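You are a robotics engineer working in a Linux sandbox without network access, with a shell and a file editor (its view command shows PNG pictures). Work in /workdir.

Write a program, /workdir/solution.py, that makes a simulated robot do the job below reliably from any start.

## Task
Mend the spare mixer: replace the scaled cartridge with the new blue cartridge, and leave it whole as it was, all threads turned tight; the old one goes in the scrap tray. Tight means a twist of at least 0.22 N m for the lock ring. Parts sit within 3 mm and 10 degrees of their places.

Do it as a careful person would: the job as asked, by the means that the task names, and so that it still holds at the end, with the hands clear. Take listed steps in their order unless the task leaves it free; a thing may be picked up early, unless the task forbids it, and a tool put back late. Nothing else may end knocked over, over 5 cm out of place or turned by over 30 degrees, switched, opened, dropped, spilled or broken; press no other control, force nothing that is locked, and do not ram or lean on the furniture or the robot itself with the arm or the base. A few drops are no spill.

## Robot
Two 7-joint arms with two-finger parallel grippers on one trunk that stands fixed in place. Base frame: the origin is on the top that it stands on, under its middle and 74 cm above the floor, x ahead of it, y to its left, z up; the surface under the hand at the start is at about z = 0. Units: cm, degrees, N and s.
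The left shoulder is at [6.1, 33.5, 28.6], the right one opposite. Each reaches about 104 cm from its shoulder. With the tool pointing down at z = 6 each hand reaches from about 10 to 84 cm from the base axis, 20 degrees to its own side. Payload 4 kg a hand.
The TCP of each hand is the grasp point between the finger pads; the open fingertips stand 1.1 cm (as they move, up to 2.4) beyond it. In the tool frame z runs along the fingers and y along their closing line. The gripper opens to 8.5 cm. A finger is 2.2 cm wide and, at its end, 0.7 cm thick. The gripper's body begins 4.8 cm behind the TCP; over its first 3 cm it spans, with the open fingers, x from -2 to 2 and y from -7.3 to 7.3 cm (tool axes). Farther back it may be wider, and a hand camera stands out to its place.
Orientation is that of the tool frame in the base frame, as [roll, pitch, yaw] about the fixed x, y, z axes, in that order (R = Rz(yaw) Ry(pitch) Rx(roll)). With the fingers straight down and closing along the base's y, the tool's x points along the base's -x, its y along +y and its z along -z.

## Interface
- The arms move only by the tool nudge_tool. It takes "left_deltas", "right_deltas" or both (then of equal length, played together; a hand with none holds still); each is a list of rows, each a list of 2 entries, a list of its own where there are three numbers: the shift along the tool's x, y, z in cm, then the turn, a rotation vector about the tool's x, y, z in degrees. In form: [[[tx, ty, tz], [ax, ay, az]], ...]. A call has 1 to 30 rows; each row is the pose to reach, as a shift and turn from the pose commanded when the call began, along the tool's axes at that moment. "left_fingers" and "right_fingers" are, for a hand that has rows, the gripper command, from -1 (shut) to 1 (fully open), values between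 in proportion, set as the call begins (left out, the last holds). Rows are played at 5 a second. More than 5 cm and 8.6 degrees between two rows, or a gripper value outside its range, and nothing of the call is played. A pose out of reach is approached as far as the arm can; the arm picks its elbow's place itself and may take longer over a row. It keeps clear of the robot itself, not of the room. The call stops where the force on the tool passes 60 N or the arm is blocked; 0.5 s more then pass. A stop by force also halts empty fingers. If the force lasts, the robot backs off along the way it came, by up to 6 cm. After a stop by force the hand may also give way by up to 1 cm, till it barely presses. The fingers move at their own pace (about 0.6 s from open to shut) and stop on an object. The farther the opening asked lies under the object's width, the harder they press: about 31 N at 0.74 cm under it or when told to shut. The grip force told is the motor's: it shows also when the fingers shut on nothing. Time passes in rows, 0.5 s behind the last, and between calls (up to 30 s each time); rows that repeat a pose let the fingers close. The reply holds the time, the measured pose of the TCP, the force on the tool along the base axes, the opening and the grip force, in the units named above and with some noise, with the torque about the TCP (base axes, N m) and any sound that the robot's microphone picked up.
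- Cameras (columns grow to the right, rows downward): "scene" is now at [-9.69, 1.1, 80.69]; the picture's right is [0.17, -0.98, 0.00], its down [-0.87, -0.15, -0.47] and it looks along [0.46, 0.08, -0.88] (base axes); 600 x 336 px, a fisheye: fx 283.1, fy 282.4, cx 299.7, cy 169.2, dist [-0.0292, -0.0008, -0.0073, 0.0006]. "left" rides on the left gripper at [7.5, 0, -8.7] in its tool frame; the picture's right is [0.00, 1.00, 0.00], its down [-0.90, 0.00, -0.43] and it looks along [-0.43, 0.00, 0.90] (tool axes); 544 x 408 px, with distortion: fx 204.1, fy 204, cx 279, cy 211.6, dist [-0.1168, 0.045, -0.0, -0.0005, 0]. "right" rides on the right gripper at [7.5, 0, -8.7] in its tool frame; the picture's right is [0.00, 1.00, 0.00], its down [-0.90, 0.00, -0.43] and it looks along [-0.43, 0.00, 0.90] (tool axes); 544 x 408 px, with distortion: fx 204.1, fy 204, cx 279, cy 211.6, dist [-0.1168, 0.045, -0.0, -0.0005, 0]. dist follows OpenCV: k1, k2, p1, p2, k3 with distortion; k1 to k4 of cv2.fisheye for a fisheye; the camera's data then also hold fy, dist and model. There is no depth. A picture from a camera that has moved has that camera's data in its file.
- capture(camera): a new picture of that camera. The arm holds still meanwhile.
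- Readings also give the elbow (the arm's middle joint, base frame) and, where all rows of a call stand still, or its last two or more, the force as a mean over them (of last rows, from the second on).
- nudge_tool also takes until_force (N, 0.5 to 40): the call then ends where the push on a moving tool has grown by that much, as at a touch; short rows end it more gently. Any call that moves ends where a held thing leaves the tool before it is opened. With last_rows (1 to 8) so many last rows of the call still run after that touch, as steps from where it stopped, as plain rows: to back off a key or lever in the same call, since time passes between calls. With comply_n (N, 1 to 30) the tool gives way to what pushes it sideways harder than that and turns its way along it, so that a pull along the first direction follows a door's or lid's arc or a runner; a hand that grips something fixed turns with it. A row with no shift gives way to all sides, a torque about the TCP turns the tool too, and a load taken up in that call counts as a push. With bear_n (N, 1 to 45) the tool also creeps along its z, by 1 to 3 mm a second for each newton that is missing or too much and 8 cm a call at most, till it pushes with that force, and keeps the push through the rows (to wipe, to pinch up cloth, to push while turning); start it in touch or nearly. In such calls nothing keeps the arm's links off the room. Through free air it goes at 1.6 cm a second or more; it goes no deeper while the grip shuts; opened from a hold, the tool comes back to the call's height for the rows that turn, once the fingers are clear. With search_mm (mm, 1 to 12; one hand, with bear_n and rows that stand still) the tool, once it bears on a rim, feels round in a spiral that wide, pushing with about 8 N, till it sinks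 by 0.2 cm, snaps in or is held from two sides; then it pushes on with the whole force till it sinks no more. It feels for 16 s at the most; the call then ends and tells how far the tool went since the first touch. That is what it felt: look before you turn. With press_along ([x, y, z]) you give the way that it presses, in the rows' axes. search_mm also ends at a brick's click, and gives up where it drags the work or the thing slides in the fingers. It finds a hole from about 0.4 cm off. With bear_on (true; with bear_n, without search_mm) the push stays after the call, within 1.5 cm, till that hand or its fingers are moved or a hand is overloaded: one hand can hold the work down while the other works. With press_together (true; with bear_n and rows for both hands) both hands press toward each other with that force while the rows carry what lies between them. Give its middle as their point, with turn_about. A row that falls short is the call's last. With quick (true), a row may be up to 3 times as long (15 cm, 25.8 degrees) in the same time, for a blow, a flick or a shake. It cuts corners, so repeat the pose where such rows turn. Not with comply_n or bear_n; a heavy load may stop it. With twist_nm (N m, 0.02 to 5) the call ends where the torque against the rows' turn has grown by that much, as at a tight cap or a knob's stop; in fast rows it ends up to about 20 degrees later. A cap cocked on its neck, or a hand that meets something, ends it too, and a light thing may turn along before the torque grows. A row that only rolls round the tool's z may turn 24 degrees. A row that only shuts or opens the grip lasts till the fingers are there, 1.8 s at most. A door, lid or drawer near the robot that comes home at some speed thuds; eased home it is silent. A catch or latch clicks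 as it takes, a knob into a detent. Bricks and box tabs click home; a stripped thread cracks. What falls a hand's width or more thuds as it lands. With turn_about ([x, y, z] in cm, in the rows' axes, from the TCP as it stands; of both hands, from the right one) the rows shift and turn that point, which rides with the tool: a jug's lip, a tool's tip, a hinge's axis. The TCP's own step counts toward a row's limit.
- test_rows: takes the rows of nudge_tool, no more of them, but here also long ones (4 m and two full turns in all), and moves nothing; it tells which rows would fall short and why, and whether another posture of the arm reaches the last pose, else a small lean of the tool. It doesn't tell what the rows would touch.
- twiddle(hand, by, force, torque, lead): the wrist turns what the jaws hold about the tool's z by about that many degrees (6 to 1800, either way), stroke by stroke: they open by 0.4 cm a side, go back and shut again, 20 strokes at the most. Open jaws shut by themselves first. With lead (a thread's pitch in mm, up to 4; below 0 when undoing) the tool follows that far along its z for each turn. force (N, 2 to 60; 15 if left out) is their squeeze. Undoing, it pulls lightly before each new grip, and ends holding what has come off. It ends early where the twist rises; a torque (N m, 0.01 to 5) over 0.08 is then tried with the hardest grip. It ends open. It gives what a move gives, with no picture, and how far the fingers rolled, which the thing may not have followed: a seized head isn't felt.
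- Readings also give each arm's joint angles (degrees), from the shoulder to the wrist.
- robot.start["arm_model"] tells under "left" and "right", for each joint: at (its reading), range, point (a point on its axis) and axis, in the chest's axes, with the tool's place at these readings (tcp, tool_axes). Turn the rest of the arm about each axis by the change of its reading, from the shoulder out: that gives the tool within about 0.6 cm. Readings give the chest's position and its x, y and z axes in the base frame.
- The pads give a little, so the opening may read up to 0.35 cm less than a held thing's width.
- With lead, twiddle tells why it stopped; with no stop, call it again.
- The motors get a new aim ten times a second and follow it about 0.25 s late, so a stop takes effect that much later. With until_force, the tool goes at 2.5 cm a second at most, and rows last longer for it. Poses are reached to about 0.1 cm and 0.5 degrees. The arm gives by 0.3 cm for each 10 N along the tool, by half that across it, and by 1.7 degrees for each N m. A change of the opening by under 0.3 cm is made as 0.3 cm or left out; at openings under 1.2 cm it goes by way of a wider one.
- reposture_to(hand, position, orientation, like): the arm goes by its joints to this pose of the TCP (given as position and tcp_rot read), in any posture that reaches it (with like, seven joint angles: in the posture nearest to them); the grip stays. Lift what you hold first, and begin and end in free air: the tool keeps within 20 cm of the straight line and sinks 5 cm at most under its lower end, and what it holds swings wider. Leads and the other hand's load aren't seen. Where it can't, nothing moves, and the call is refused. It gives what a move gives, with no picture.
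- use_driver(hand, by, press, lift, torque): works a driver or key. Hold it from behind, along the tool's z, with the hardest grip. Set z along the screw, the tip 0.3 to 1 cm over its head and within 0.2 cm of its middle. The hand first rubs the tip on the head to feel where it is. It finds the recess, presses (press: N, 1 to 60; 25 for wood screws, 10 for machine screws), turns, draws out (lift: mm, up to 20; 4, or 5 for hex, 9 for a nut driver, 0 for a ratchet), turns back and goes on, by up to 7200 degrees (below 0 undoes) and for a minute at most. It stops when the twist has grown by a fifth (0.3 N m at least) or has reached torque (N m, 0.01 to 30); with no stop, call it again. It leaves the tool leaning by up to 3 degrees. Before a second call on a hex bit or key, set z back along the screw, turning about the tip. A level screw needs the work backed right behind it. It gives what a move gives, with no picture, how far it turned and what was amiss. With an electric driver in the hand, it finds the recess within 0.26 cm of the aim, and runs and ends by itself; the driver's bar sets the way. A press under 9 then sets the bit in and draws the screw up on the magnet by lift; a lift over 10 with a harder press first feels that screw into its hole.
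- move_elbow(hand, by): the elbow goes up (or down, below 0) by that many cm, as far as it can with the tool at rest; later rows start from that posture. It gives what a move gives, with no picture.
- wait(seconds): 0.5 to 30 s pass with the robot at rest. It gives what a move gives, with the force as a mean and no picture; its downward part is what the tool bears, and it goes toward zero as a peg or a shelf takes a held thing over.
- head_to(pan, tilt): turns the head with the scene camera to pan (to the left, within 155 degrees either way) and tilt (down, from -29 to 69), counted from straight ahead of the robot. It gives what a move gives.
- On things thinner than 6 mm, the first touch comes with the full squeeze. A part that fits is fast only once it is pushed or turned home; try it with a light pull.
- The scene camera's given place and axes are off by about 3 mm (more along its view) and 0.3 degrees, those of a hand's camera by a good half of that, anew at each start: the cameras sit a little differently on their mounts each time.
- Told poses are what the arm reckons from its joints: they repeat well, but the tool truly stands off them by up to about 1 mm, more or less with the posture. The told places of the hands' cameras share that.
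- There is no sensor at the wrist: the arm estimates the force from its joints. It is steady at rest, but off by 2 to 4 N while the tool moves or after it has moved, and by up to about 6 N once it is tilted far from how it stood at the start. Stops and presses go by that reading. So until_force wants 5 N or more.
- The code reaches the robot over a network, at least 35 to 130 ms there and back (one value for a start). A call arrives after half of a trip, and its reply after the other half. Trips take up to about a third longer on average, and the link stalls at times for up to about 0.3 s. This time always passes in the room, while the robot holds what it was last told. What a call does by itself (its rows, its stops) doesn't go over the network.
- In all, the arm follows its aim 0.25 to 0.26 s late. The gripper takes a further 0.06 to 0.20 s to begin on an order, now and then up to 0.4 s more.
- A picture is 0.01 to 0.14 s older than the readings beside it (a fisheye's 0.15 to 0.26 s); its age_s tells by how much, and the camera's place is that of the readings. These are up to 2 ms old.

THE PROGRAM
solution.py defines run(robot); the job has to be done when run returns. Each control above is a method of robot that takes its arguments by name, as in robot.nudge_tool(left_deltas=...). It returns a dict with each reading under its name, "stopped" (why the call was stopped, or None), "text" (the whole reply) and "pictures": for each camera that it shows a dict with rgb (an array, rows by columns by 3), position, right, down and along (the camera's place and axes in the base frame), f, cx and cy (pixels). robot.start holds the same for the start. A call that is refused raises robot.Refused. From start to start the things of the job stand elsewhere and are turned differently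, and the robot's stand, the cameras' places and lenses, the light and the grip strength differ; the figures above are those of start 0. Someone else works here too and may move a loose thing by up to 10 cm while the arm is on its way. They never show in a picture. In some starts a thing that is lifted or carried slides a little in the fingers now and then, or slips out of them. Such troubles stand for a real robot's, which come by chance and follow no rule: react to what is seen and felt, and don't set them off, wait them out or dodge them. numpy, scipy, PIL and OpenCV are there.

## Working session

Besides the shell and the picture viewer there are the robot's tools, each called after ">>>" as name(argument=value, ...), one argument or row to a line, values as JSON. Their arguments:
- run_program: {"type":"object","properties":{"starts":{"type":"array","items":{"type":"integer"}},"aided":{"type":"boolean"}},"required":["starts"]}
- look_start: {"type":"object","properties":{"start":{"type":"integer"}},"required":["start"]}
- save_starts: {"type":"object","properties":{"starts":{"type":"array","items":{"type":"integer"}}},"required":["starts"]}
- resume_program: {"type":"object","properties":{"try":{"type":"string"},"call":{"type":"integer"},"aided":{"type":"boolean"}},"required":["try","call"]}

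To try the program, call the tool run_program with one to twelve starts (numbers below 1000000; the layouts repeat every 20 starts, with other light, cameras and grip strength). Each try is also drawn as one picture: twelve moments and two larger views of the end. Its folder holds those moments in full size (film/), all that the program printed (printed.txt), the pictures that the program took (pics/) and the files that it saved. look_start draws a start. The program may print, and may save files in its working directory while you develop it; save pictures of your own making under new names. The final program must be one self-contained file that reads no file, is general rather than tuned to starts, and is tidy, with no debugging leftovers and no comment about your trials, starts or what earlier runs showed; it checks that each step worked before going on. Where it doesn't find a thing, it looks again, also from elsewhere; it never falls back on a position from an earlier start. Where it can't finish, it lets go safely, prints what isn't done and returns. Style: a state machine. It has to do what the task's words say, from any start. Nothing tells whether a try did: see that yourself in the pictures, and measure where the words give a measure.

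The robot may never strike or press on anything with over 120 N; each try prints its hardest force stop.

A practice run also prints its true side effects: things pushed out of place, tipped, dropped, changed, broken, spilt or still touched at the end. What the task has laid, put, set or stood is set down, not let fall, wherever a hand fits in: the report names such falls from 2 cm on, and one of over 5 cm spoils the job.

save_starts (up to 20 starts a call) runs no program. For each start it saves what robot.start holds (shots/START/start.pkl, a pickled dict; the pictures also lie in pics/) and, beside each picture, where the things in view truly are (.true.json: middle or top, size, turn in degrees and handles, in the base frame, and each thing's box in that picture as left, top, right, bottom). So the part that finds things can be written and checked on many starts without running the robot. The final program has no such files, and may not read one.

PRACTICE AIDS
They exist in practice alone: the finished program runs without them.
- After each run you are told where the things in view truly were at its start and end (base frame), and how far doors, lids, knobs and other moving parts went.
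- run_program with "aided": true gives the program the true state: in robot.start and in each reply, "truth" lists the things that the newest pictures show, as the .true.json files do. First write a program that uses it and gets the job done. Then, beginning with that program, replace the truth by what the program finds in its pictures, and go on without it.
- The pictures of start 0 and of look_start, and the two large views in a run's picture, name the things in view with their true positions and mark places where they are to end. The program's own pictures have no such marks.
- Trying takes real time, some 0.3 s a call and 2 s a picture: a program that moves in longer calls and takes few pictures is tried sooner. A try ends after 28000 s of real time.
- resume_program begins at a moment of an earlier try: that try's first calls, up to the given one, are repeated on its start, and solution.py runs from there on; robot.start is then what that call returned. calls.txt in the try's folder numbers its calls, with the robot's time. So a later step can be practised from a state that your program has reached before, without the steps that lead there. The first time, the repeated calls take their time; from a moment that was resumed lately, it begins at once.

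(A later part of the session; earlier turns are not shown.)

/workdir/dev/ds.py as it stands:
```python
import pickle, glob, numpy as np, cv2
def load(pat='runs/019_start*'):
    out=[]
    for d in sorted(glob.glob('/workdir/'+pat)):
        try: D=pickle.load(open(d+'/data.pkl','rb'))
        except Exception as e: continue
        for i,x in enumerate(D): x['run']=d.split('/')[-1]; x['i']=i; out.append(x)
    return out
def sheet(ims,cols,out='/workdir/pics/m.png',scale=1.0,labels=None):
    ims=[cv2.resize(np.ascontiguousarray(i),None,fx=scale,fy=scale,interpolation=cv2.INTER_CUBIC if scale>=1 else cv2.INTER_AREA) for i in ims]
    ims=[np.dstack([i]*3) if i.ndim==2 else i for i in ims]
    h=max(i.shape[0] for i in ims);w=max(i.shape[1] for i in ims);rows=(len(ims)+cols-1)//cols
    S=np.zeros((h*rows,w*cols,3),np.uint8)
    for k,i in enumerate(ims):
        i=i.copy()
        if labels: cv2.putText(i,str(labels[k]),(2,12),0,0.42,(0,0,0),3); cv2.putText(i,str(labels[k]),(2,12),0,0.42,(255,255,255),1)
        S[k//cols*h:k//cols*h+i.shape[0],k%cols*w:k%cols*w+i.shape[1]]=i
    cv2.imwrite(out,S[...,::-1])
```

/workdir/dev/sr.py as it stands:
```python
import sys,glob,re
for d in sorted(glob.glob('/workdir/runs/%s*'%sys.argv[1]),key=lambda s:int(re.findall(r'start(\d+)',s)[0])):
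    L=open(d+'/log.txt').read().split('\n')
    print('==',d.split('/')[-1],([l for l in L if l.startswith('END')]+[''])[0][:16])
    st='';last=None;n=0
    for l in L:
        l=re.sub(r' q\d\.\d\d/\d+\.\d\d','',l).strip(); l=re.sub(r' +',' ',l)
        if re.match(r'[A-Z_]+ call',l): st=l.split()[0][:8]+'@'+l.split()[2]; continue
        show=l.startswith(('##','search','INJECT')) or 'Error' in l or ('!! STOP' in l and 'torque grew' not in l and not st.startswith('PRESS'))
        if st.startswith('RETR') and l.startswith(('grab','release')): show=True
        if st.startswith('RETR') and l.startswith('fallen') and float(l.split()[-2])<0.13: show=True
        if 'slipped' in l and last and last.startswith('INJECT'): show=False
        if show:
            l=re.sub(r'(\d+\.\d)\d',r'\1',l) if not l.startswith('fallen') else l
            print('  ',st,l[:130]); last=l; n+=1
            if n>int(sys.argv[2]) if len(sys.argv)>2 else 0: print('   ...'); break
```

>>> run_program(
  starts=[0,2,3,5,6,8],
  aided=true,
)

```text
start 0: the program ran to its end; ended at 1006 s after 698 calls; force stops 0; side effects: mixer cartridge was dropped, not set down; mixer ring was dropped, not set down; mixer worn was dropped, not set down; picture: runs/035_start0/film.png
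truly, at the start (base frame, cm): blue cartridge middle [33.1, 24.2, 4.4], turned 158.0 degrees; dome cover middle [30.1, -1.5, 15.3], turned -90.0 degrees; mixer handle middle [30.1, 1.9, 18.5], turned -90.0 degrees; mixer scrap top [34.6, -19.5, 1.4], turned -90.0 degrees; mixer leaflet middle [54.4, -22.8, 13.3], turned -90.0 degrees; scrap tray middle [34.6, -19.5, 2.3], turned -90.0 degrees; spare mixer middle [30.1, 3.4, 8.1], turned -90.0 degrees; mixer parts board middle [28.6, 1.0, 0.5], turned -90.0 degrees
truly, at the end (base frame, cm): dome cover middle [30.0, -1.5, 15.3], turned -89.0 degrees; mixer handle middle [30.0, 1.9, 18.5], turned -90.0 degrees; scaled cartridge middle [34.5, -19.6, 4.8], turned -95.0 degrees; mixer scrap top [34.6, -19.5, 1.4], turned -90.0 degrees; spare mixer middle [30.0, 3.3, 8.1], turned -89.0 degrees; mixer parts board middle [28.6, 1.0, 0.5], turned -90.0 degrees; mixer leaflet middle [54.4, -22.8, 13.3], turned -90.0 degrees; scrap tray middle [34.6, -19.5, 2.3], turned -90.0 degrees
put_away: the handle has slipped
put_away: the dome cover has slipped
put_away: the lock ring has slipped
put_away: the scaled cartridge has slipped
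put_on: the blue cartridge has slipped
The mixer is mended.

start 2: the program ran to its end; ended at 1462 s after 982 calls; force stops 0; side effects: mixer worn was dropped, not set down; picture: runs/035_start2/film.png
truly, at the start (base frame, cm): blue cartridge middle [33.8, 27.4, 4.4], turned 116.0 degrees; dome cover middle [35.1, 3.5, 15.3], turned -90.0 degrees; mixer handle middle [35.1, 6.9, 18.5], turned -90.0 degrees; mixer scrap top [39.6, -14.5, 1.4], turned -90.0 degrees; tidy tray middle [56.6, -9.0, 78.2], turned -90.0 degrees; tidy parts board middle [59.1, -9.0, 78.7], turned -90.0 degrees; spare mixer middle [35.1, 8.4, 8.1], turned -90.0 degrees; scrap tray middle [39.6, -14.5, 2.3], turned -90.0 degrees; sponge cradle middle [53.1, -29.0, 79.1], turned -95.0 degrees
truly, at the end (base frame, cm): blue cartridge middle [35.1, 3.3, 15.2], turned -90.0 degrees; dome cover middle [35.1, 3.5, 15.3], turned -97.0 degrees; mixer handle middle [27.6, 10.3, 1.9], turned -84.0 degrees; scaled cartridge middle [39.7, -14.7, 4.8], turned -2.0 degrees; mixer scrap top [39.6, -14.5, 1.4], turned -90.0 degrees; spare mixer middle [35.1, 8.3, 8.1], turned -90.0 degrees; mixer parts board middle [33.6, 6.0, 0.5], turned -90.0 degrees; mixer leaflet middle [62.1, -25.9, 13.3], turned -88.0 degrees; scrap tray middle [39.6, -14.5, 2.3], turned -90.0 degrees
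put_away: the lock ring has slipped
put_away: the scaled cartridge has slipped
put_on: the blue cartridge has slipped
put_on: the dome cover has slipped
put_on: the handle has slipped
retrieve: the hand cannot get at the handle
retrieve: the hand cannot get at the handle
retrieve: the hand cannot get at the handle
retrieve: the hand cannot get at the handle
retrieve: the hand cannot get at the handle
retrieve: the hand cannot get at the handle
retrieve: the hand cannot get at the handle
retrieve: the hand cannot get at the handle
retrieve: the hand cannot get at the handle
retrieve: the hand cannot get at the handle
retrieve: the hand cannot get at the handle
retrieve: the hand cannot get at the handle
retrieve: the hand cannot get at the handle
retrieve: the hand cannot get at the handle
retrieve: the hand cannot get at the handle
Not done: handle not in place.

start 3: the program ran to its end; ended at 1112 s after 1200 calls; force stops 0; side effects: mixer worn was dropped, not set down; picture: runs/035_start3/film.png
truly, at the start (base frame, cm): blue cartridge middle [34.8, 23.9, 4.4], turned 114.0 degrees; dome cover middle [35.1, -1.5, 15.3], turned -90.0 degrees; mixer handle middle [35.1, 1.9, 18.5], turned -90.0 degrees; mixer scrap top [39.6, -19.5, 1.4], turned -90.0 degrees; spare mixer middle [35.1, 3.4, 8.1], turned -90.0 degrees; mixer parts board middle [33.6, 1.0, 0.5], turned -90.0 degrees; tidy tray middle [56.6, -14.0, 78.2], turned -90.0 degrees; tidy parts board middle [59.1, -14.0, 78.7], turned -90.0 degrees; scrap tray middle [39.6, -19.5, 2.3], turned -90.0 degrees; sponge cradle middle [53.1, -34.0, 79.1], turned -95.0 degrees; mixer leaflet middle [61.1, -18.0, 13.3], turned -90.0 degrees
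truly, at the end (base frame, cm): blue cartridge middle [35.0, -1.6, 15.2], turned -90.0 degrees; lock ring middle [35.1, -1.5, 14.9], turned 18.0 degrees; dome cover middle [48.4, -29.4, 1.5], turned 41.0 degrees; mixer handle middle [24.6, -7.1, 1.9], turned -92.0 degrees; scaled cartridge middle [39.7, -19.5, 4.8], turned 170.0 degrees; mixer scrap top [39.6, -19.5, 1.4], turned -90.0 degrees; spare mixer middle [35.1, 3.4, 8.1], turned -90.0 degrees; mixer parts board middle [33.6, 1.0, 0.5], turned -90.0 degrees; scrap tray middle [39.6, -19.5, 2.3], turned -90.0 degrees; mixer leaflet middle [61.1, -18.0, 13.3], turned -90.0 degrees
put_away: the scaled cartridge has slipped
put_on: the blue cartridge has slipped
retrieve: the hand falls short
recover: the hand falls short
recover: the hand falls short
recover: the hand falls short
put_on: the lock ring has slipped
put_on: the dome cover has slipped
retrieve: the hand cannot get at the dome cover
retrieve: the hand cannot get at the dome cover
retrieve: the hand cannot get at the dome cover
retrieve: the hand cannot get at the dome cover
retrieve: the hand cannot get at the dome cover
retrieve: the hand cannot get at the dome cover
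retrieve: the hand cannot get at the dome cover
retrieve: the hand cannot get at the dome cover
lf.route(goal, self.arm.opening), *further, goal, way_back])
           ~~~~~~~~~~~~~~~~~~~^^^^^^^^^^^^^^^^^^^^^^^^^^^^^^^^^^^^^^^^^^^^^^^^^^^^^^^^^^^^^^^^^
  File "solution.py", line 721, in can_follow
    return "every row is in reach" in self.robot.test_rows(**{f"{self.side}_deltas": rows})
                                      ~~~~~~~~~~~~~~~~~~~~^^^^^^^^^^^^^^^^^^^^^^^^^^^^^^^^^
  File "solution.py", line 1460, in g
    if s.n > globals().get('LIMIT', 900): raise RuntimeError('call limit')
                                          ^^^^^^^^^^^^^^^^^^^^^^^^^^^^^^^^
RuntimeError: call limit

start 5: the program ran to its end; ended at 1196 s after 690 calls; force stops 0; side effects: none; picture: runs/035_start5/film.png
truly, at the start (base frame, cm): blue cartridge middle [36.4, 20.8, 4.4], turned -119.0 degrees; dome cover middle [35.1, -6.5, 15.3], turned -90.0 degrees; mixer handle middle [35.1, -3.1, 18.5], turned -90.0 degrees; mixer scrap top [39.6, -24.5, 1.4], turned -90.0 degrees; mixer leaflet middle [61.1, -27.2, 13.3], turned -95.0 degrees; scrap tray middle [39.6, -24.5, 2.3], turned -90.0 degrees; spare mixer middle [35.1, -1.6, 8.1], turned -90.0 degrees; mixer parts board middle [33.6, -4.0, 0.5], turned -90.0 degrees; tidy parts board middle [59.1, -19.0, 78.7], turned -90.0 degrees
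truly, at the end (base frame, cm): blue cartridge middle [36.4, 20.8, 4.4], turned -119.0 degrees; dome cover middle [35.1, -6.5, 15.3], turned -90.0 degrees; mixer handle middle [20.8, -0.7, 1.8], turned -179.0 degrees; mixer scrap top [39.6, -24.5, 1.4], turned -90.0 degrees; spare mixer middle [35.1, -1.6, 8.1], turned -90.0 degrees; mixer parts board middle [33.6, -4.0, 0.5], turned -90.0 degrees; scrap tray middle [39.6, -24.5, 2.3], turned -90.0 degrees; mixer leaflet middle [61.1, -27.2, 13.3], turned -95.0 degrees
put_away: the handle has slipped
retrieve: something is under the fingers
retrieve: something is under the fingers
retrieve: something is under the fingers
retrieve: something is under the fingers
retrieve: something is under the fingers
retrieve: something is under the fingers
retrieve: something is under the fingers
retrieve: something is under the fingers
retrieve: something is under the fingers
retrieve: something is under the fingers
retrieve: something is under the fingers
retrieve: something is under the fingers
retrieve: something is under the fingers
retrieve: something is under the fingers
retrieve: something is under the fingers
retrieve: something is under the fingers
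retrieve: something is under the fingers
retrieve: something is under the fingers
retrieve: something is under the fingers
Not done: scaled cartridge, blue cartridge, lock ring, dome cover, handle not in place.

start 6: the program ran to its end; ended at 1132 s after 860 calls; force stops 0; side effects: mixer cartridge was dropped, not set down; mixer lever was dropped, not set down; mixer ring was dropped, not set down; mixer worn was dropped, not set down; picture: runs/035_start6/film.png
truly, at the start (base frame, cm): blue cartridge middle [28.0, 23.4, 4.4], turned 165.0 degrees; dome cover middle [30.1, -1.5, 15.3], turned -90.0 degrees; mixer handle middle [30.1, 1.9, 18.5], turned -90.0 degrees; mixer scrap top [34.6, -19.5, 1.4], turned -90.0 degrees; mixer leaflet middle [55.7, -32.7, 13.3], turned -87.0 degrees; scrap tray middle [34.6, -19.5, 2.3], turned -90.0 degrees; spare mixer middle [30.1, 3.4, 8.1], turned -90.0 degrees; tidy parts board middle [54.1, -14.0, 78.7], turned -90.0 degrees; mixer parts board middle [28.6, 1.0, 0.5], turned -90.0 degrees; tidy tray middle [51.6, -14.0, 78.2], turned -90.0 degrees; sponge cradle middle [48.1, -34.0, 79.1], turned -95.0 degrees
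truly, at the end (base frame, cm): blue cartridge middle [30.0, -1.6, 15.2], turned -90.0 degrees; lock ring middle [65.8, -11.3, 2.4], turned -146.0 degrees; dome cover middle [19.6, 14.7, 2.5], turned -89.0 degrees; mixer handle middle [21.0, -16.3, 1.9], turned 122.0 degrees; scaled cartridge middle [33.6, -19.0, 4.8], turned 169.0 degrees; mixer scrap top [34.6, -19.6, 1.4], turned -90.0 degrees; spare mixer middle [30.1, 3.4, 8.1], turned -90.0 degrees; mixer leaflet middle [55.7, -32.7, 13.3], turned -87.0 degrees; mixer parts board middle [28.6, 1.0, 0.5], turned -90.0 degrees; scrap tray middle [34.6, -19.6, 2.3], turned -90.0 degrees
put_away: the handle has slipped
put_away: the scaled cartridge has slipped
put_on: the blue cartridge has slipped
put_on: the lock ring has slipped
retrieve: the lock ring is not to be seen
retrieve: the lock ring is not to be seen
retrieve: the lock ring is not to be seen
retrieve: the lock ring is not to be seen
retrieve: the lock ring is not to be seen
retrieve: the lock ring is not to be seen
retrieve: the lock ring is not to be seen
retrieve: the lock ring is not to be seen
retrieve: the lock ring is not to be seen
retrieve: the lock ring is not to be seen
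retrieve: the lock ring is not to be seen
retrieve: the lock ring is not to be seen
retrieve: the lock ring is not to be seen
retrieve: the lock ring is not to be seen
retrieve: the lock ring is not to be seen
retrieve: the lock ring is not to be seen
Not done: lock ring, dome cover, handle not in place.

start 8: the program ran to its end; ended at 876 s after 749 calls; force stops 0; side effects: none; picture: runs/035_start8/film.png
truly, at the start (base frame, cm): blue cartridge middle [27.1, 34.0, 4.4], turned 1.0 degrees; dome cover middle [30.1, 8.5, 15.3], turned -90.0 degrees; mixer handle middle [30.1, 11.9, 18.5], turned -90.0 degrees; mixer scrap top [34.6, -9.5, 1.4], turned -90.0 degrees; mixer leaflet middle [54.9, -13.5, 13.3], turned -90.0 degrees; scrap tray middle [34.6, -9.5, 2.3], turned -90.0 degrees; spare mixer middle [30.1, 13.4, 8.1], turned -90.0 degrees; mixer parts board middle [28.6, 11.0, 0.5], turned -90.0 degrees; square flask middle [49.6, 16.0, 83.0], turned -84.0 degrees
truly, at the end (base frame, cm): blue cartridge middle [3.5, 9.0, 1.6], turned -158.0 degrees; lock ring middle [22.9, -13.0, 1.9], turned 47.0 degrees; dome cover middle [19.8, -6.9, 2.5], turned -90.0 degrees; mixer handle middle [19.8, 3.0, 1.9], turned -91.0 degrees; scaled cartridge middle [34.7, -9.7, 4.8], turned -74.0 degrees; mixer scrap top [34.6, -9.5, 1.4], turned -90.0 degrees; spare mixer middle [30.1, 13.3, 8.1], turned -90.0 degrees; mixer parts board middle [28.6, 11.0, 0.5], turned -90.0 degrees; mixer leaflet middle [54.9, -13.5, 13.3], turned -90.0 degrees; scrap tray middle [34.6, -9.5, 2.3], turned -90.0 degrees
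put_away: the handle has slipped
put_away: the scaled cartridge has slipped
put_on: the blue cartridge has slipped
retrieve: the blue cartridge is not to be seen
retrieve: the blue cartridge is not to be seen
retrieve: the blue cartridge is not to be seen
retrieve: the blue cartridge is not to be seen
retrieve: the blue cartridge is not to be seen
retrieve: the blue cartridge is not to be seen
retrieve: the blue cartridge is not to be seen
retrieve: the blue cartridge is not to be seen
retrieve: the blue cartridge is not to be seen
retrieve: the blue cartridge is not to be seen
retrieve: the blue cartridge is not to be seen
retrieve: the blue cartridge is not to be seen
retrieve: the blue cartridge is not to be seen
retrieve: the blue cartridge is not to be seen
retrieve: the blue cartridge is not to be seen
retrieve: the blue cartridge is not to be seen
retrieve: the blue cartridge is not to be seen
Not done: blue cartridge, lock ring, dome cover, handle not in place.
```

```bash
cd /workdir/dev; python sr.py 035 32
```

```text
== 035_start0 END 698 1006.1 [
   PUT_AWAY@25 INJECT handle [-10.1 -10.0 15.1]
   RETRIEVE@37 search handle [ 20.3 -12.0 1.6 89.2 19.0 0.5] TRUE [[20.4, -8.3, 1.9], -91.0, 18]
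   PUT_AWAY@73 INJECT dome cover [-10.1 -16.4 23.8]
   RETRIEVE@85 search dome cover [ 20.2 -18.2 1.1 187.1 1.5 4.8] TRUE [[20.1, -18.0, 2.5], -89.0, 0]
   PUT_AWAY@156 INJECT lock ring [-7.1 11.8 23.5]
   RETRIEVE@170 search lock ring [ 12.8 11.6 2.3 194.4 10.5 -176.8] TRUE [[12.9, 11.6, 1.4], -113.0, 167]
   RETRIEVE@170 grab lock ring [ 13.3 11.6 2.8 178.9 -15. -0.1 ] [ 0.3 -0. -0.6] 4.8
   RETRIEVE@170 release [ 19.8 17.2 6.1 269.9 63.8 -0.1 ]
   RETRIEVE@230 search lock ring [ 19.5 21.8 3.4 -2.2 73.6 -92.0] TRUE [[19.5, 22.6, 3.5], 0.0, 90]
   RETRIEVE@230 grab lock ring [ 19.6 22.2 4.9 270.1 15.2 -0.2 ] [ 0.6 -0. -1.3] 4.8
   RETRIEVE@230 release [ 36. -12.1 9.2 270. 15.8 -0.2 ]
   RETRIEVE@309 search lock ring [ 36.2 -11.1 3.5 182.0 85.5 91.5 ] TRUE [[36.3, -10.3, 3.5], 0.0, 90]
   RETRIEVE@309 grab lock ring [36.2 -9.9 4.8 90.8 15.3 -0.4 ] [-0.8 0. -1.6] 4.8
   RETRIEVE@309 release [ 17.5 14.2 6.5 59. -50. -0.1 ]
   RETRIEVE@350 search lock ring [ 19.7 17.8 1.0 105.8 0.8 1.3] TRUE [[19.8, 17.9, 1.9], -13.0, 0]
   PUT_AWAY@397 INJECT scaled cartridge [ 2.3 -9. 25.6]
   RETRIEVE@409 search scaled cartridge [ 32.4 -9.7 1.0 118.9 -0.5 0.4] TRUE [[32.4, -10.0, 4.4], -97.0, 0]
   RETRIEVE@409 grab scaled cartridge [ 32.4 -10.2 4.6 88.7 -15. -0.1 ] [-0.5 0.0 -3.5] 3.4
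   RETRIEVE@409 release [ 34.6 -20.9 9.4 90.6 -14.9 -0.1 ]
   PUT_ON@454 INJECT blue cartridge [ 3.1 25.5 25.0]
   RETRIEVE@476 search blue cartridge [33.1 24.2 1.1 29.6 -0.3 0.3] TRUE [[33.0, 24.2, 4.4], 157.0, 0]
   LEAVE@693 ## The mixer is mended.
== 035_start2 END 982 1461.6 [
   PUT_AWAY@92 INJECT lock ring [-10.4 16.5 19.0]
   RETRIEVE@106 search lock ring [ 24.7 19.8 1.0 120.3 1.3 -1. ] TRUE [[24.6, 19.9, 1.9], -148.0, 0]
   PUT_AWAY@154 INJECT scaled cartridge [ 4.5 -18.0 20.8]
   RETRIEVE@166 search scaled cartridge [ 39.8 -14.8 1.3 286.5 -0.3 0.6] TRUE [[39.8, -14.9, 4.8], -91.0, 0]
   RETRIEVE@166 grab scaled cartridge [ 39.8 -14.8 5.0 1.5 -0.2 -0.1 ] [-0. -0. -3.6] 3.7
   RETRIEVE@166 release [ 39.7 -14.4 9.5 89.8 0.6 0.4 ]
   PUT_ON@210 !! STOP 224 352.7 [33.9, 27.2, 17.4] stopped in row 4 (left hand): the held thing left the tool; the commanded pose is now the mea
   PUT_ON@210 ## put_on: the blue cartridge has slipped
   RETRIEVE@231 search blue cartridge [ 33.2 27. 1. 286.4 0. 0. ] TRUE [[33.2, 27.2, 4.4], 116.0, 0]
   PUT_ON@359 INJECT dome cover [-10.3 -16.3 24.1]
   RETRIEVE@380 search dome cover [ 24.8 -13.2 1.2 -5.4 -2.3 -5.3] TRUE [[24.7, -12.9, 2.5], -99.0, 0]
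   PUT_ON@445 INJECT handle [-1.7 -1.6 23.6 ]
   RETRIEVE@467 search handle [28.0 6.5 1.6 95.3 18.6 -0.4] TRUE [[27.6, 10.3, 1.9], -84.0, 19]
   RETRIEVE@467 ## retrieve: the hand cannot get at the handle
   RETRIEVE@500 search handle [28.0 6.5 1.6 95.5 18.3 -0.6] TRUE [[27.6, 10.3, 1.9], -84.0, 19]
   RETRIEVE@500 ## retrieve: the hand cannot get at the handle
   RETRIEVE@533 search handle [28.0 6.5 1.6 95.5 18.7 0.1] TRUE [[27.6, 10.3, 1.9], -84.0, 19]
   RETRIEVE@533 ## retrieve: the hand cannot get at the handle
   RETRIEVE@569 search handle [28.0 6.5 1.6 95.4 18.8 -0.5] TRUE [[27.6, 10.3, 1.9], -84.0, 19]
   RETRIEVE@569 ## retrieve: the hand cannot get at the handle
   RETRIEVE@602 search handle [28.0 6.5 1.6 95.3 18.0 0.2] TRUE [[27.6, 10.3, 1.9], -84.0, 19]
   RETRIEVE@602 ## retrieve: the hand cannot get at the handle
   RETRIEVE@638 search handle [28.1 6.5 1.5 95.3 18.2 -1.9] TRUE [[27.6, 10.3, 1.9], -84.0, 19]
   RETRIEVE@638 ## retrieve: the hand cannot get at the handle
   RETRIEVE@671 search handle [28. 6.5 1.7 95.3 18.3 0.9] TRUE [[27.6, 10.3, 1.9], -84.0, 19]
   RETRIEVE@671 ## retrieve: the hand cannot get at the handle
   RETRIEVE@707 search handle [27.9 6.4 1.6 95.5 19.2 2.1] TRUE [[27.6, 10.3, 1.9], -84.0, 19]
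   RETRIEVE@707 ## retrieve: the hand cannot get at the handle
   RETRIEVE@740 search handle [28.0 6.5 1.7 95.2 19.0 -0.5] TRUE [[27.6, 10.3, 1.9], -84.0, 19]
   RETRIEVE@740 ## retrieve: the hand cannot get at the handle
   RETRIEVE@776 search handle [28.0 6.5 1.7 95.4 18.5 0.2] TRUE [[27.6, 10.3, 1.9], -84.0, 19]
   RETRIEVE@776 ## retrieve: the hand cannot get at the handle
   RETRIEVE@809 search handle [28.0 6.5 1.6 95.3 18.7 -1.2] TRUE [[27.6, 10.3, 1.9], -84.0, 19]
   ...
== 035_start3 END 1201 1111.8 
   PUT_AWAY@115 INJECT scaled cartridge [ 3.4 -13.5 25.6]
   RETRIEVE@127 search scaled cartridge [ 38.9 -18.1 3.5 264.6 83.8 -3.2] TRUE [[38.7, -21.6, 3.4], -140.0, 82]
   RETRIEVE@127 grab scaled cartridge [ 38.8 -21.5 5.3 178.2 -0.1 0.3 ] [ 0.0 -3.3 -1.7] 6.9
   RETRIEVE@127 release [35.7 18.6 7.8 90.8 -0.1 59.9 ]
   RETRIEVE@174 search scaled cartridge [ 32.4 18.6 1.1 -29.5 -1.6 -0.0] TRUE [[32.2, 18.7, 4.4], 170.0, 0]
   RETRIEVE@174 grab scaled cartridge [ 32.3 19.0 4.7 270.6 -14.9 -0. ] [-0.5 0.0 -3.5] 3.7
   RETRIEVE@174 release [ 39.6 -18.1 9.5 270.2 -14.1 0.2 ]
   PUT_ON@221 INJECT blue cartridge [-0.0 8.8 25.0]
   RETRIEVE@246 search blue cartridge [ 21.8 15.8 2.9 172.1 89.4 -97.6 ] TRUE [[21.8, 12.4, 2.6], 179.0, 90]
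   RETRIEVE@246 grab blue cartridge [ 21.9 12.9 4.1 90.2 -30.2 -0.4 ] [ 1.9 -0. -2.4] 3.4
   RETRIEVE@246 ## retrieve: the hand falls short
   RECOVER@287 ## recover: the hand falls short
   RECOVER@290 ## recover: the hand falls short
   RECOVER@293 ## recover: the hand falls short
   RETRIEVE@307 search blue cartridge [24.8 21.8 1.2 13.7 0.5 -0.4] TRUE [[24.9, 22.0, 4.4], 51.0, 0]
   PUT_ON@377 INJECT lock ring [ -7.0 -21.8 21.6]
   RETRIEVE@398 search lock ring [ 27.9 -23.3 1.2 225.6 2.0 -0.6] TRUE [[28.0, -23.4, 1.9], 42.0, 0]
   PUT_ON@500 INJECT dome cover [-2.5 -3.9 24.1]
   RETRIEVE@520 search dome cover [ 48.5 -29.3 3. -31.0 -0.5 -179.5] TRUE [[48.4, -29.4, 1.5], 41.0, 180]
   RETRIEVE@520 ## retrieve: the hand cannot get at the dome cover
   RETRIEVE@591 search dome cover [ 48.4 -29.3 3.1 170.1 0.6 179.2] TRUE [[48.4, -29.4, 1.5], 41.0, 180]
   RETRIEVE@591 ## retrieve: the hand cannot get at the dome cover
   RETRIEVE@678 search dome cover [ 48.5 -29.3 3.0 223.8 0. -179.7] TRUE [[48.4, -29.4, 1.5], 41.0, 180]
   RETRIEVE@678 ## retrieve: the hand cannot get at the dome cover
   RETRIEVE@761 search dome cover [ 48.5 -29.3 3.0 223.1 -0.1 -179.6] TRUE [[48.4, -29.4, 1.5], 41.0, 180]
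   RETRIEVE@761 ## retrieve: the hand cannot get at the dome cover
   RETRIEVE@846 search dome cover [ 48.5 -29.3 3.0 167.0 -0.8 -179.6] TRUE [[48.4, -29.4, 1.5], 41.0, 180]
   RETRIEVE@846 ## retrieve: the hand cannot get at the dome cover
   RETRIEVE@926 search dome cover [ 48.5 -29.3 3.0 167.1 0.5 179.3] TRUE [[48.4, -29.4, 1.5], 41.0, 180]
   RETRIEVE@926 ## retrieve: the hand cannot get at the dome cover
   RETRIEVE@1011 search dome cover [ 48.5 -29.4 3.0 79.5 -0.2 179.8] TRUE [[48.4, -29.4, 1.5], 41.0, 180]
   RETRIEVE@1011 ## retrieve: the hand cannot get at the dome cover
   RETRIEVE@1096 search dome cover [ 48.5 -29.4 3.0 227.2 1.0 -179.3] TRUE [[48.4, -29.4, 1.5], 41.0, 180]
   ...
== 035_start5 END 690 1196.3 [
   PUT_AWAY@22 INJECT handle [-1.6 -1.4 24.2 ]
   RETRIEVE@34 search handle [ 17.9 -0.3 2.3 -10.2 -15.1 -175.7 ] TRUE [[21.5, -0.9, 1.9], 171.0, 166]
   RETRIEVE@34 ## retrieve: something is under the fingers
   RETRIEVE@69 search handle [ 17.7 -0.4 2.4 -5.8 -14.1 -176.4] TRUE [[21.4, -0.8, 1.9], 175.0, 166]
   RETRIEVE@69 ## retrieve: something is under the fingers
   RETRIEVE@104 search handle [ 17.6 -0.5 2.4 -4.1 -14.1 -177.4] TRUE [[21.3, -0.7, 1.9], 176.0, 166]
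   RETRIEVE@104 ## retrieve: something is under the fingers
   RETRIEVE@139 search handle [ 17.6 -0.6 2.4 -2.5 -14.1 -177.1] TRUE [[21.2, -0.7, 1.9], 178.0, 166]
   RETRIEVE@139 ## retrieve: something is under the fingers
   RETRIEVE@174 search handle [ 17.4 -0.6 2.5 -0.6 -13.6 176.7] TRUE [[21.1, -0.7, 1.9], 178.0, 166]
   RETRIEVE@174 ## retrieve: something is under the fingers
   RETRIEVE@208 search handle [ 17.4 -0.4 2.4 -6.3 -13.7 179.5] TRUE [[21.0, -0.8, 1.9], 174.0, 167]
   RETRIEVE@208 ## retrieve: something is under the fingers
   RETRIEVE@242 search handle [ 17.4 -0.4 2.4 -3.8 -13.0 175.8] TRUE [[20.9, -0.8, 1.8], 175.0, 167]
   RETRIEVE@242 ## retrieve: something is under the fingers
   RETRIEVE@276 search handle [ 17.3 -0.4 2.4 -6.3 -13.9 -177.1] TRUE [[20.9, -0.8, 1.8], 174.0, 167]
   RETRIEVE@276 ## retrieve: something is under the fingers
   RETRIEVE@311 search handle [ 17.2 -0.4 2.4 -3.5 -13.3 176.2 ] TRUE [[20.9, -0.8, 1.8], 175.0, 167]
   RETRIEVE@311 ## retrieve: something is under the fingers
   RETRIEVE@345 search handle [ 17.2 -0.6 2.3 -3.7 -14.3 -178.3] TRUE [[20.8, -0.8, 1.8], 176.0, 167]
   RETRIEVE@345 ## retrieve: something is under the fingers
   RETRIEVE@380 search handle [ 17.2 -0.5 2.4 -1.9 -13.5 175.9 ] TRUE [[20.8, -0.8, 1.8], 177.0, 167]
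   RETRIEVE@380 ## retrieve: something is under the fingers
   RETRIEVE@414 search handle [ 17.2 -0.6 2.5 0.0 -12.6 177.5] TRUE [[20.8, -0.7, 1.8], 179.0, 167]
   RETRIEVE@414 ## retrieve: something is under the fingers
   RETRIEVE@448 search handle [ 17.1 -0.6 2.4 -1.6 -13.5 -176.6] TRUE [[20.8, -0.7, 1.8], 179.0, 167]
   RETRIEVE@448 ## retrieve: something is under the fingers
   RETRIEVE@483 search handle [ 17.2 -0.7 2.4 -0.7 -13.1 -178.7] TRUE [[20.8, -0.7, 1.8], 179.0, 167]
   RETRIEVE@483 ## retrieve: something is under the fingers
   RETRIEVE@518 search handle [ 17.1 -0.7 2.4 0.4 -13.8 177.6] TRUE [[20.8, -0.7, 1.8], 180.0, 167]
   RETRIEVE@518 ## retrieve: something is under the fingers
   RETRIEVE@552 search handle [ 17.2 -0.7 2.4 0.5 -12.9 176.3] TRUE [[20.8, -0.7, 1.8], 179.0, 167]
   RETRIEVE@552 ## retrieve: something is under the fingers
   ...
== 035_start6 END 860 1131.6 [
   PUT_AWAY@19 INJECT handle [-3.4 -2.9 24.3 ]
   RETRIEVE@31 search handle [ 17.6 -3.6 1.9 167.6 25.0 11.9] TRUE [[14.0, -2.5, 1.6], -12.0, 27]
   RETRIEVE@31 grab handle [ 17.2 -3.3 4.2 -44.5 0.1 0.1 ] [ 0.4 0.0 -2.3] 3.3
   RETRIEVE@31 release [ 19.2 -10.0 7.5 90. 27.7 0. ]
   RETRIEVE@73 search handle [ 19.0 -13.1 1.7 301.0 17.5 2.0] TRUE [[21.0, -16.4, 1.9], 122.0, 19]
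   PUT_AWAY@181 INJECT scaled cartridge [ 2.8 -11.2 25.6]
   RETRIEVE@193 search scaled cartridge [ 34.2 -12.9 2.9 139.4 85.3 71.7] TRUE [[35.5, -9.9, 2.9], -21.0, 90]
   RETRIEVE@193 grab scaled cartridge [ 35.2 -10.6 4.2 247.8 -14.9 -0.4 ] [ 2.1 -0. -1.9] 3.4
   RETRIEVE@193 release [ 30.1 -16.8 6.9 150.8 60.2 0.7 ]
   PUT_ON@248 INJECT blue cartridge [-2.0 24.8 22.6]
   RETRIEVE@267 search blue cartridge [ 28.0 23.4 1.2 137.4 -0.0 -0.1] TRUE [[27.9, 23.5, 4.4], 158.0, 0]
   PUT_ON@331 INJECT lock ring [ 2.5 6.2 23.9]
   RETRIEVE@353 ## retrieve: the lock ring is not to be seen
   RETRIEVE@387 ## retrieve: the lock ring is not to be seen
   RETRIEVE@418 ## retrieve: the lock ring is not to be seen
   RETRIEVE@449 ## retrieve: the lock ring is not to be seen
   RETRIEVE@480 ## retrieve: the lock ring is not to be seen
   RETRIEVE@511 ## retrieve: the lock ring is not to be seen
   RETRIEVE@542 ## retrieve: the lock ring is not to be seen
   RETRIEVE@576 ## retrieve: the lock ring is not to be seen
   RETRIEVE@607 ## retrieve: the lock ring is not to be seen
   RETRIEVE@638 ## retrieve: the lock ring is not to be seen
   RETRIEVE@669 ## retrieve: the lock ring is not to be seen
   RETRIEVE@700 ## retrieve: the lock ring is not to be seen
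   RETRIEVE@734 ## retrieve: the lock ring is not to be seen
   RETRIEVE@765 ## retrieve: the lock ring is not to be seen
   RETRIEVE@796 ## retrieve: the lock ring is not to be seen
   RETRIEVE@827 ## retrieve: the lock ring is not to be seen
   LEAVE@855 ## Not done: lock ring, dome cover, handle not in place.
== 035_start8 END 749 876.3 [(
   PUT_AWAY@25 INJECT handle [-10.3 -9.0 15.1]
   RETRIEVE@37 search handle [19.7 -0.8 1.4 88.7 17.8 0.5] TRUE [[19.8, 3.0, 1.9], -91.0, 18]
   PUT_AWAY@132 INJECT scaled cartridge [ 2.2 -9.0 25.6]
   RETRIEVE@144 search scaled cartridge [ 32.4 -0.7 0.9 148.6 -0.0 0.0] TRUE [[32.5, -0.8, 4.4], -90.0, 0]
   RETRIEVE@144 grab scaled cartridge [32.4 -0.7 4.5 73.5 -0.1 -0.1 ] [-0.0 0. -3.6] 3.4
   RETRIEVE@144 release [34.7 -9.7 9.4 90.2 -0.1 0. ]
   PUT_ON@188 INJECT blue cartridge [-1.0 8.5 24.9]
   RETRIEVE@211 ## retrieve: the blue cartridge is not to be seen
   RETRIEVE@242 ## retrieve: the blue cartridge is not to be seen
   RETRIEVE@273 ## retrieve: the blue cartridge is not to be seen
   RETRIEVE@304 ## retrieve: the blue cartridge is not to be seen
   RETRIEVE@335 ## retrieve: the blue cartridge is not to be seen
   RETRIEVE@366 ## retrieve: the blue cartridge is not to be seen
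   RETRIEVE@400 ## retrieve: the blue cartridge is not to be seen
   RETRIEVE@431 ## retrieve: the blue cartridge is not to be seen
   RETRIEVE@462 ## retrieve: the blue cartridge is not to be seen
   RETRIEVE@493 ## retrieve: the blue cartridge is not to be seen
   RETRIEVE@524 ## retrieve: the blue cartridge is not to be seen
   RETRIEVE@555 ## retrieve: the blue cartridge is not to be seen
   RETRIEVE@589 ## retrieve: the blue cartridge is not to be seen
   RETRIEVE@620 ## retrieve: the blue cartridge is not to be seen
   RETRIEVE@651 ## retrieve: the blue cartridge is not to be seen
   RETRIEVE@682 ## retrieve: the blue cartridge is not to be seen
   RETRIEVE@716 ## retrieve: the blue cartridge is not to be seen
   LEAVE@744 ## Not done: blue cartridge, lock ring, dome cover, handle not in place.
```

```bash
cd /workdir/dev; python - <<'E'
import ds
ims=[];labs=[]
for r,c0,ks in (('2',467,(0,1)),('5',34,(1,2)),('3',520,(0,1,2)),('6',353,(0,5)),('8',211,(1,2,4))):
    D=[x for x in ds.load('runs/035_start'+r) if x['call']>c0 and x['state']=='retrieve']
    for k in ks: ims.append(D[k]['pic']['rgb'][:290]); labs.append('%s c%d'%(r,D[k]['call']))
ds.sheet(ims,3,labels=labs)
E
cd ../runs; sed -E 's/ q[0-9.]+\/[0-9.]+//g' 035_start3/log.txt | awk '/RETRIEVE call 520/,/RECOVER/' | cut -c1-190 | sed -E 's/left hand would fall short: row [0-9, ]*//' | sort | uniq -c | sort -rn | head -14; sed -E 's/ q[0-9.]+\/[0-9.]+//g' 035_start3/log.txt | awk '/RETRIEVE call 246/,/RETRIEVE call 307/' | cut -c1-190 | grep -v unreach; sed -E 's/ q[0-9.]+\/[0-9.]+//g' 035_start5/log.txt | awk '/RETRIEVE call 34 /,/RECOVER/' | cut -c1-200
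```

```text
      5    unreachable (row 3: joint 4, 6 at its end (1 is at the shoulder); short by 6.7 cm and 49.0 degrees; no
      5    unreachable (row 2: joint 4, 6 at its end (1 is at the shoulder); short by 3.1 cm and 20.0 degrees; no clear posture reach
      5    unreachable (row 2: joint 4, 6 at its end (1 is at the shoulder); short by 1.6 cm and 9.0 degrees; another posture of the arm
      5    unreachable (row 2: joint 4, 6 at its end (1 is at the shoulder); short by 1.2 cm and 8.0 degrees; no c
      4    unreachable (row 3: joint 4, 6 at its end (1 is at the shoulder); short by 8.1 cm and 62.0 degrees; no
      4    unreachable (row 2: joint 4, 6 at its end (1 is at the shoulder); short by 3.6 cm and 16.0 degrees; no clear posture
      3    unreachable (row 3: joint 4, 6 at its end (1 is at the shoulder); short by 6.5 cm and 43.0 degrees; no clear postur
      2    unreachable (row 3: joint 4, 6 at its end (1 is at the shoulder); short by 6.5 cm and 43.0 degrees; no cle
      1 RETRIEVE call 520 t 831.8 lock ring
      1 RECOVER call 584 t 853.5 lock ring
      1   ## retrieve: the hand cannot get at the dome cover
      1    unreachable (row 4: the arm would meet the other arm; short by 6.6 cm and 31.0 degrees; no clear posture reaches 
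      1    unreachable (row 4: the arm would meet the other arm; short by 5.1 cm and 25.0 degrees; no clear posture reaches 
      1    unreachable (row 4: joint 4 at its end (1 is at the shoulder); short by 5.5 cm and 36.0 degrees; no clear posture
RETRIEVE call 246 t 396.7 None
   fallen blue cartridge [ 21.85  15.86   2.94 172.13  89.4  -97.6 ] 0.36 4.3
   search blue cartridge [ 21.85  15.86   2.94 172.13  89.4  -97.6 ] TRUE [[21.8, 12.4, 2.6], 179.0, 90]
   stands_ready False
   grab blue cartridge [ 21.91  12.97   4.15  90.2  -30.2   -0.4 ] [ 1.9  -0.   -2.48] 3.48
   !! INHAND 463.7 blue cartridge [-0.04 -0.02  0.05] tilt 50 [24.6, 14.5, 7.7] op 3.48
  ## retrieve: the hand falls short
RECOVER call 287 t 463.7 None
  ## recover: the hand falls short
RECOVER call 290 t 467.7 None
  ## recover: the hand falls short
RECOVER call 293 t 471.7 None
   !! INHAND 475.7 blue cartridge [0.02 0.1  0.05] tilt 47 [25.1, 14.7, 8.0] op 3.48
  ## recover: the hand falls short
RECOVER call 296 t 475.7 None
   !! INHAND 483.2 blue cartridge [-0.02 -0.01 -0.02] tilt 0 [25.0, 22.0, 6.9] op 3.48
   touch 3.88 lowest -0.12 true-believed [ -0.01   0.21   0.01 141.86  -0.18] off axis 
   release [ 24.8   16.56   6.11 270.    59.9    0.3 ]
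INSPECT call 303 t 490.0 None
   look_into_mixer [35.08 -1.45  0.   89.7   0.    0.  ] None err [-0.02  0.02] -0.3 tilt 0
RETRIEVE call 307 t 498.7 None
RETRIEVE call 34 t 43.1 dome cover
   fallen handle [  17.92   -0.35    2.34  -10.2   -15.11 -175.7 ] 0.208 4.2
   search handle [  17.92   -0.35    2.34  -10.2   -15.11 -175.7 ] TRUE [[21.5, -0.9, 1.9], 171.0, 166]
   stands_ready False
  ## retrieve: something is under the fingers
RECOVER call 62 t 93.7 dome cover
```

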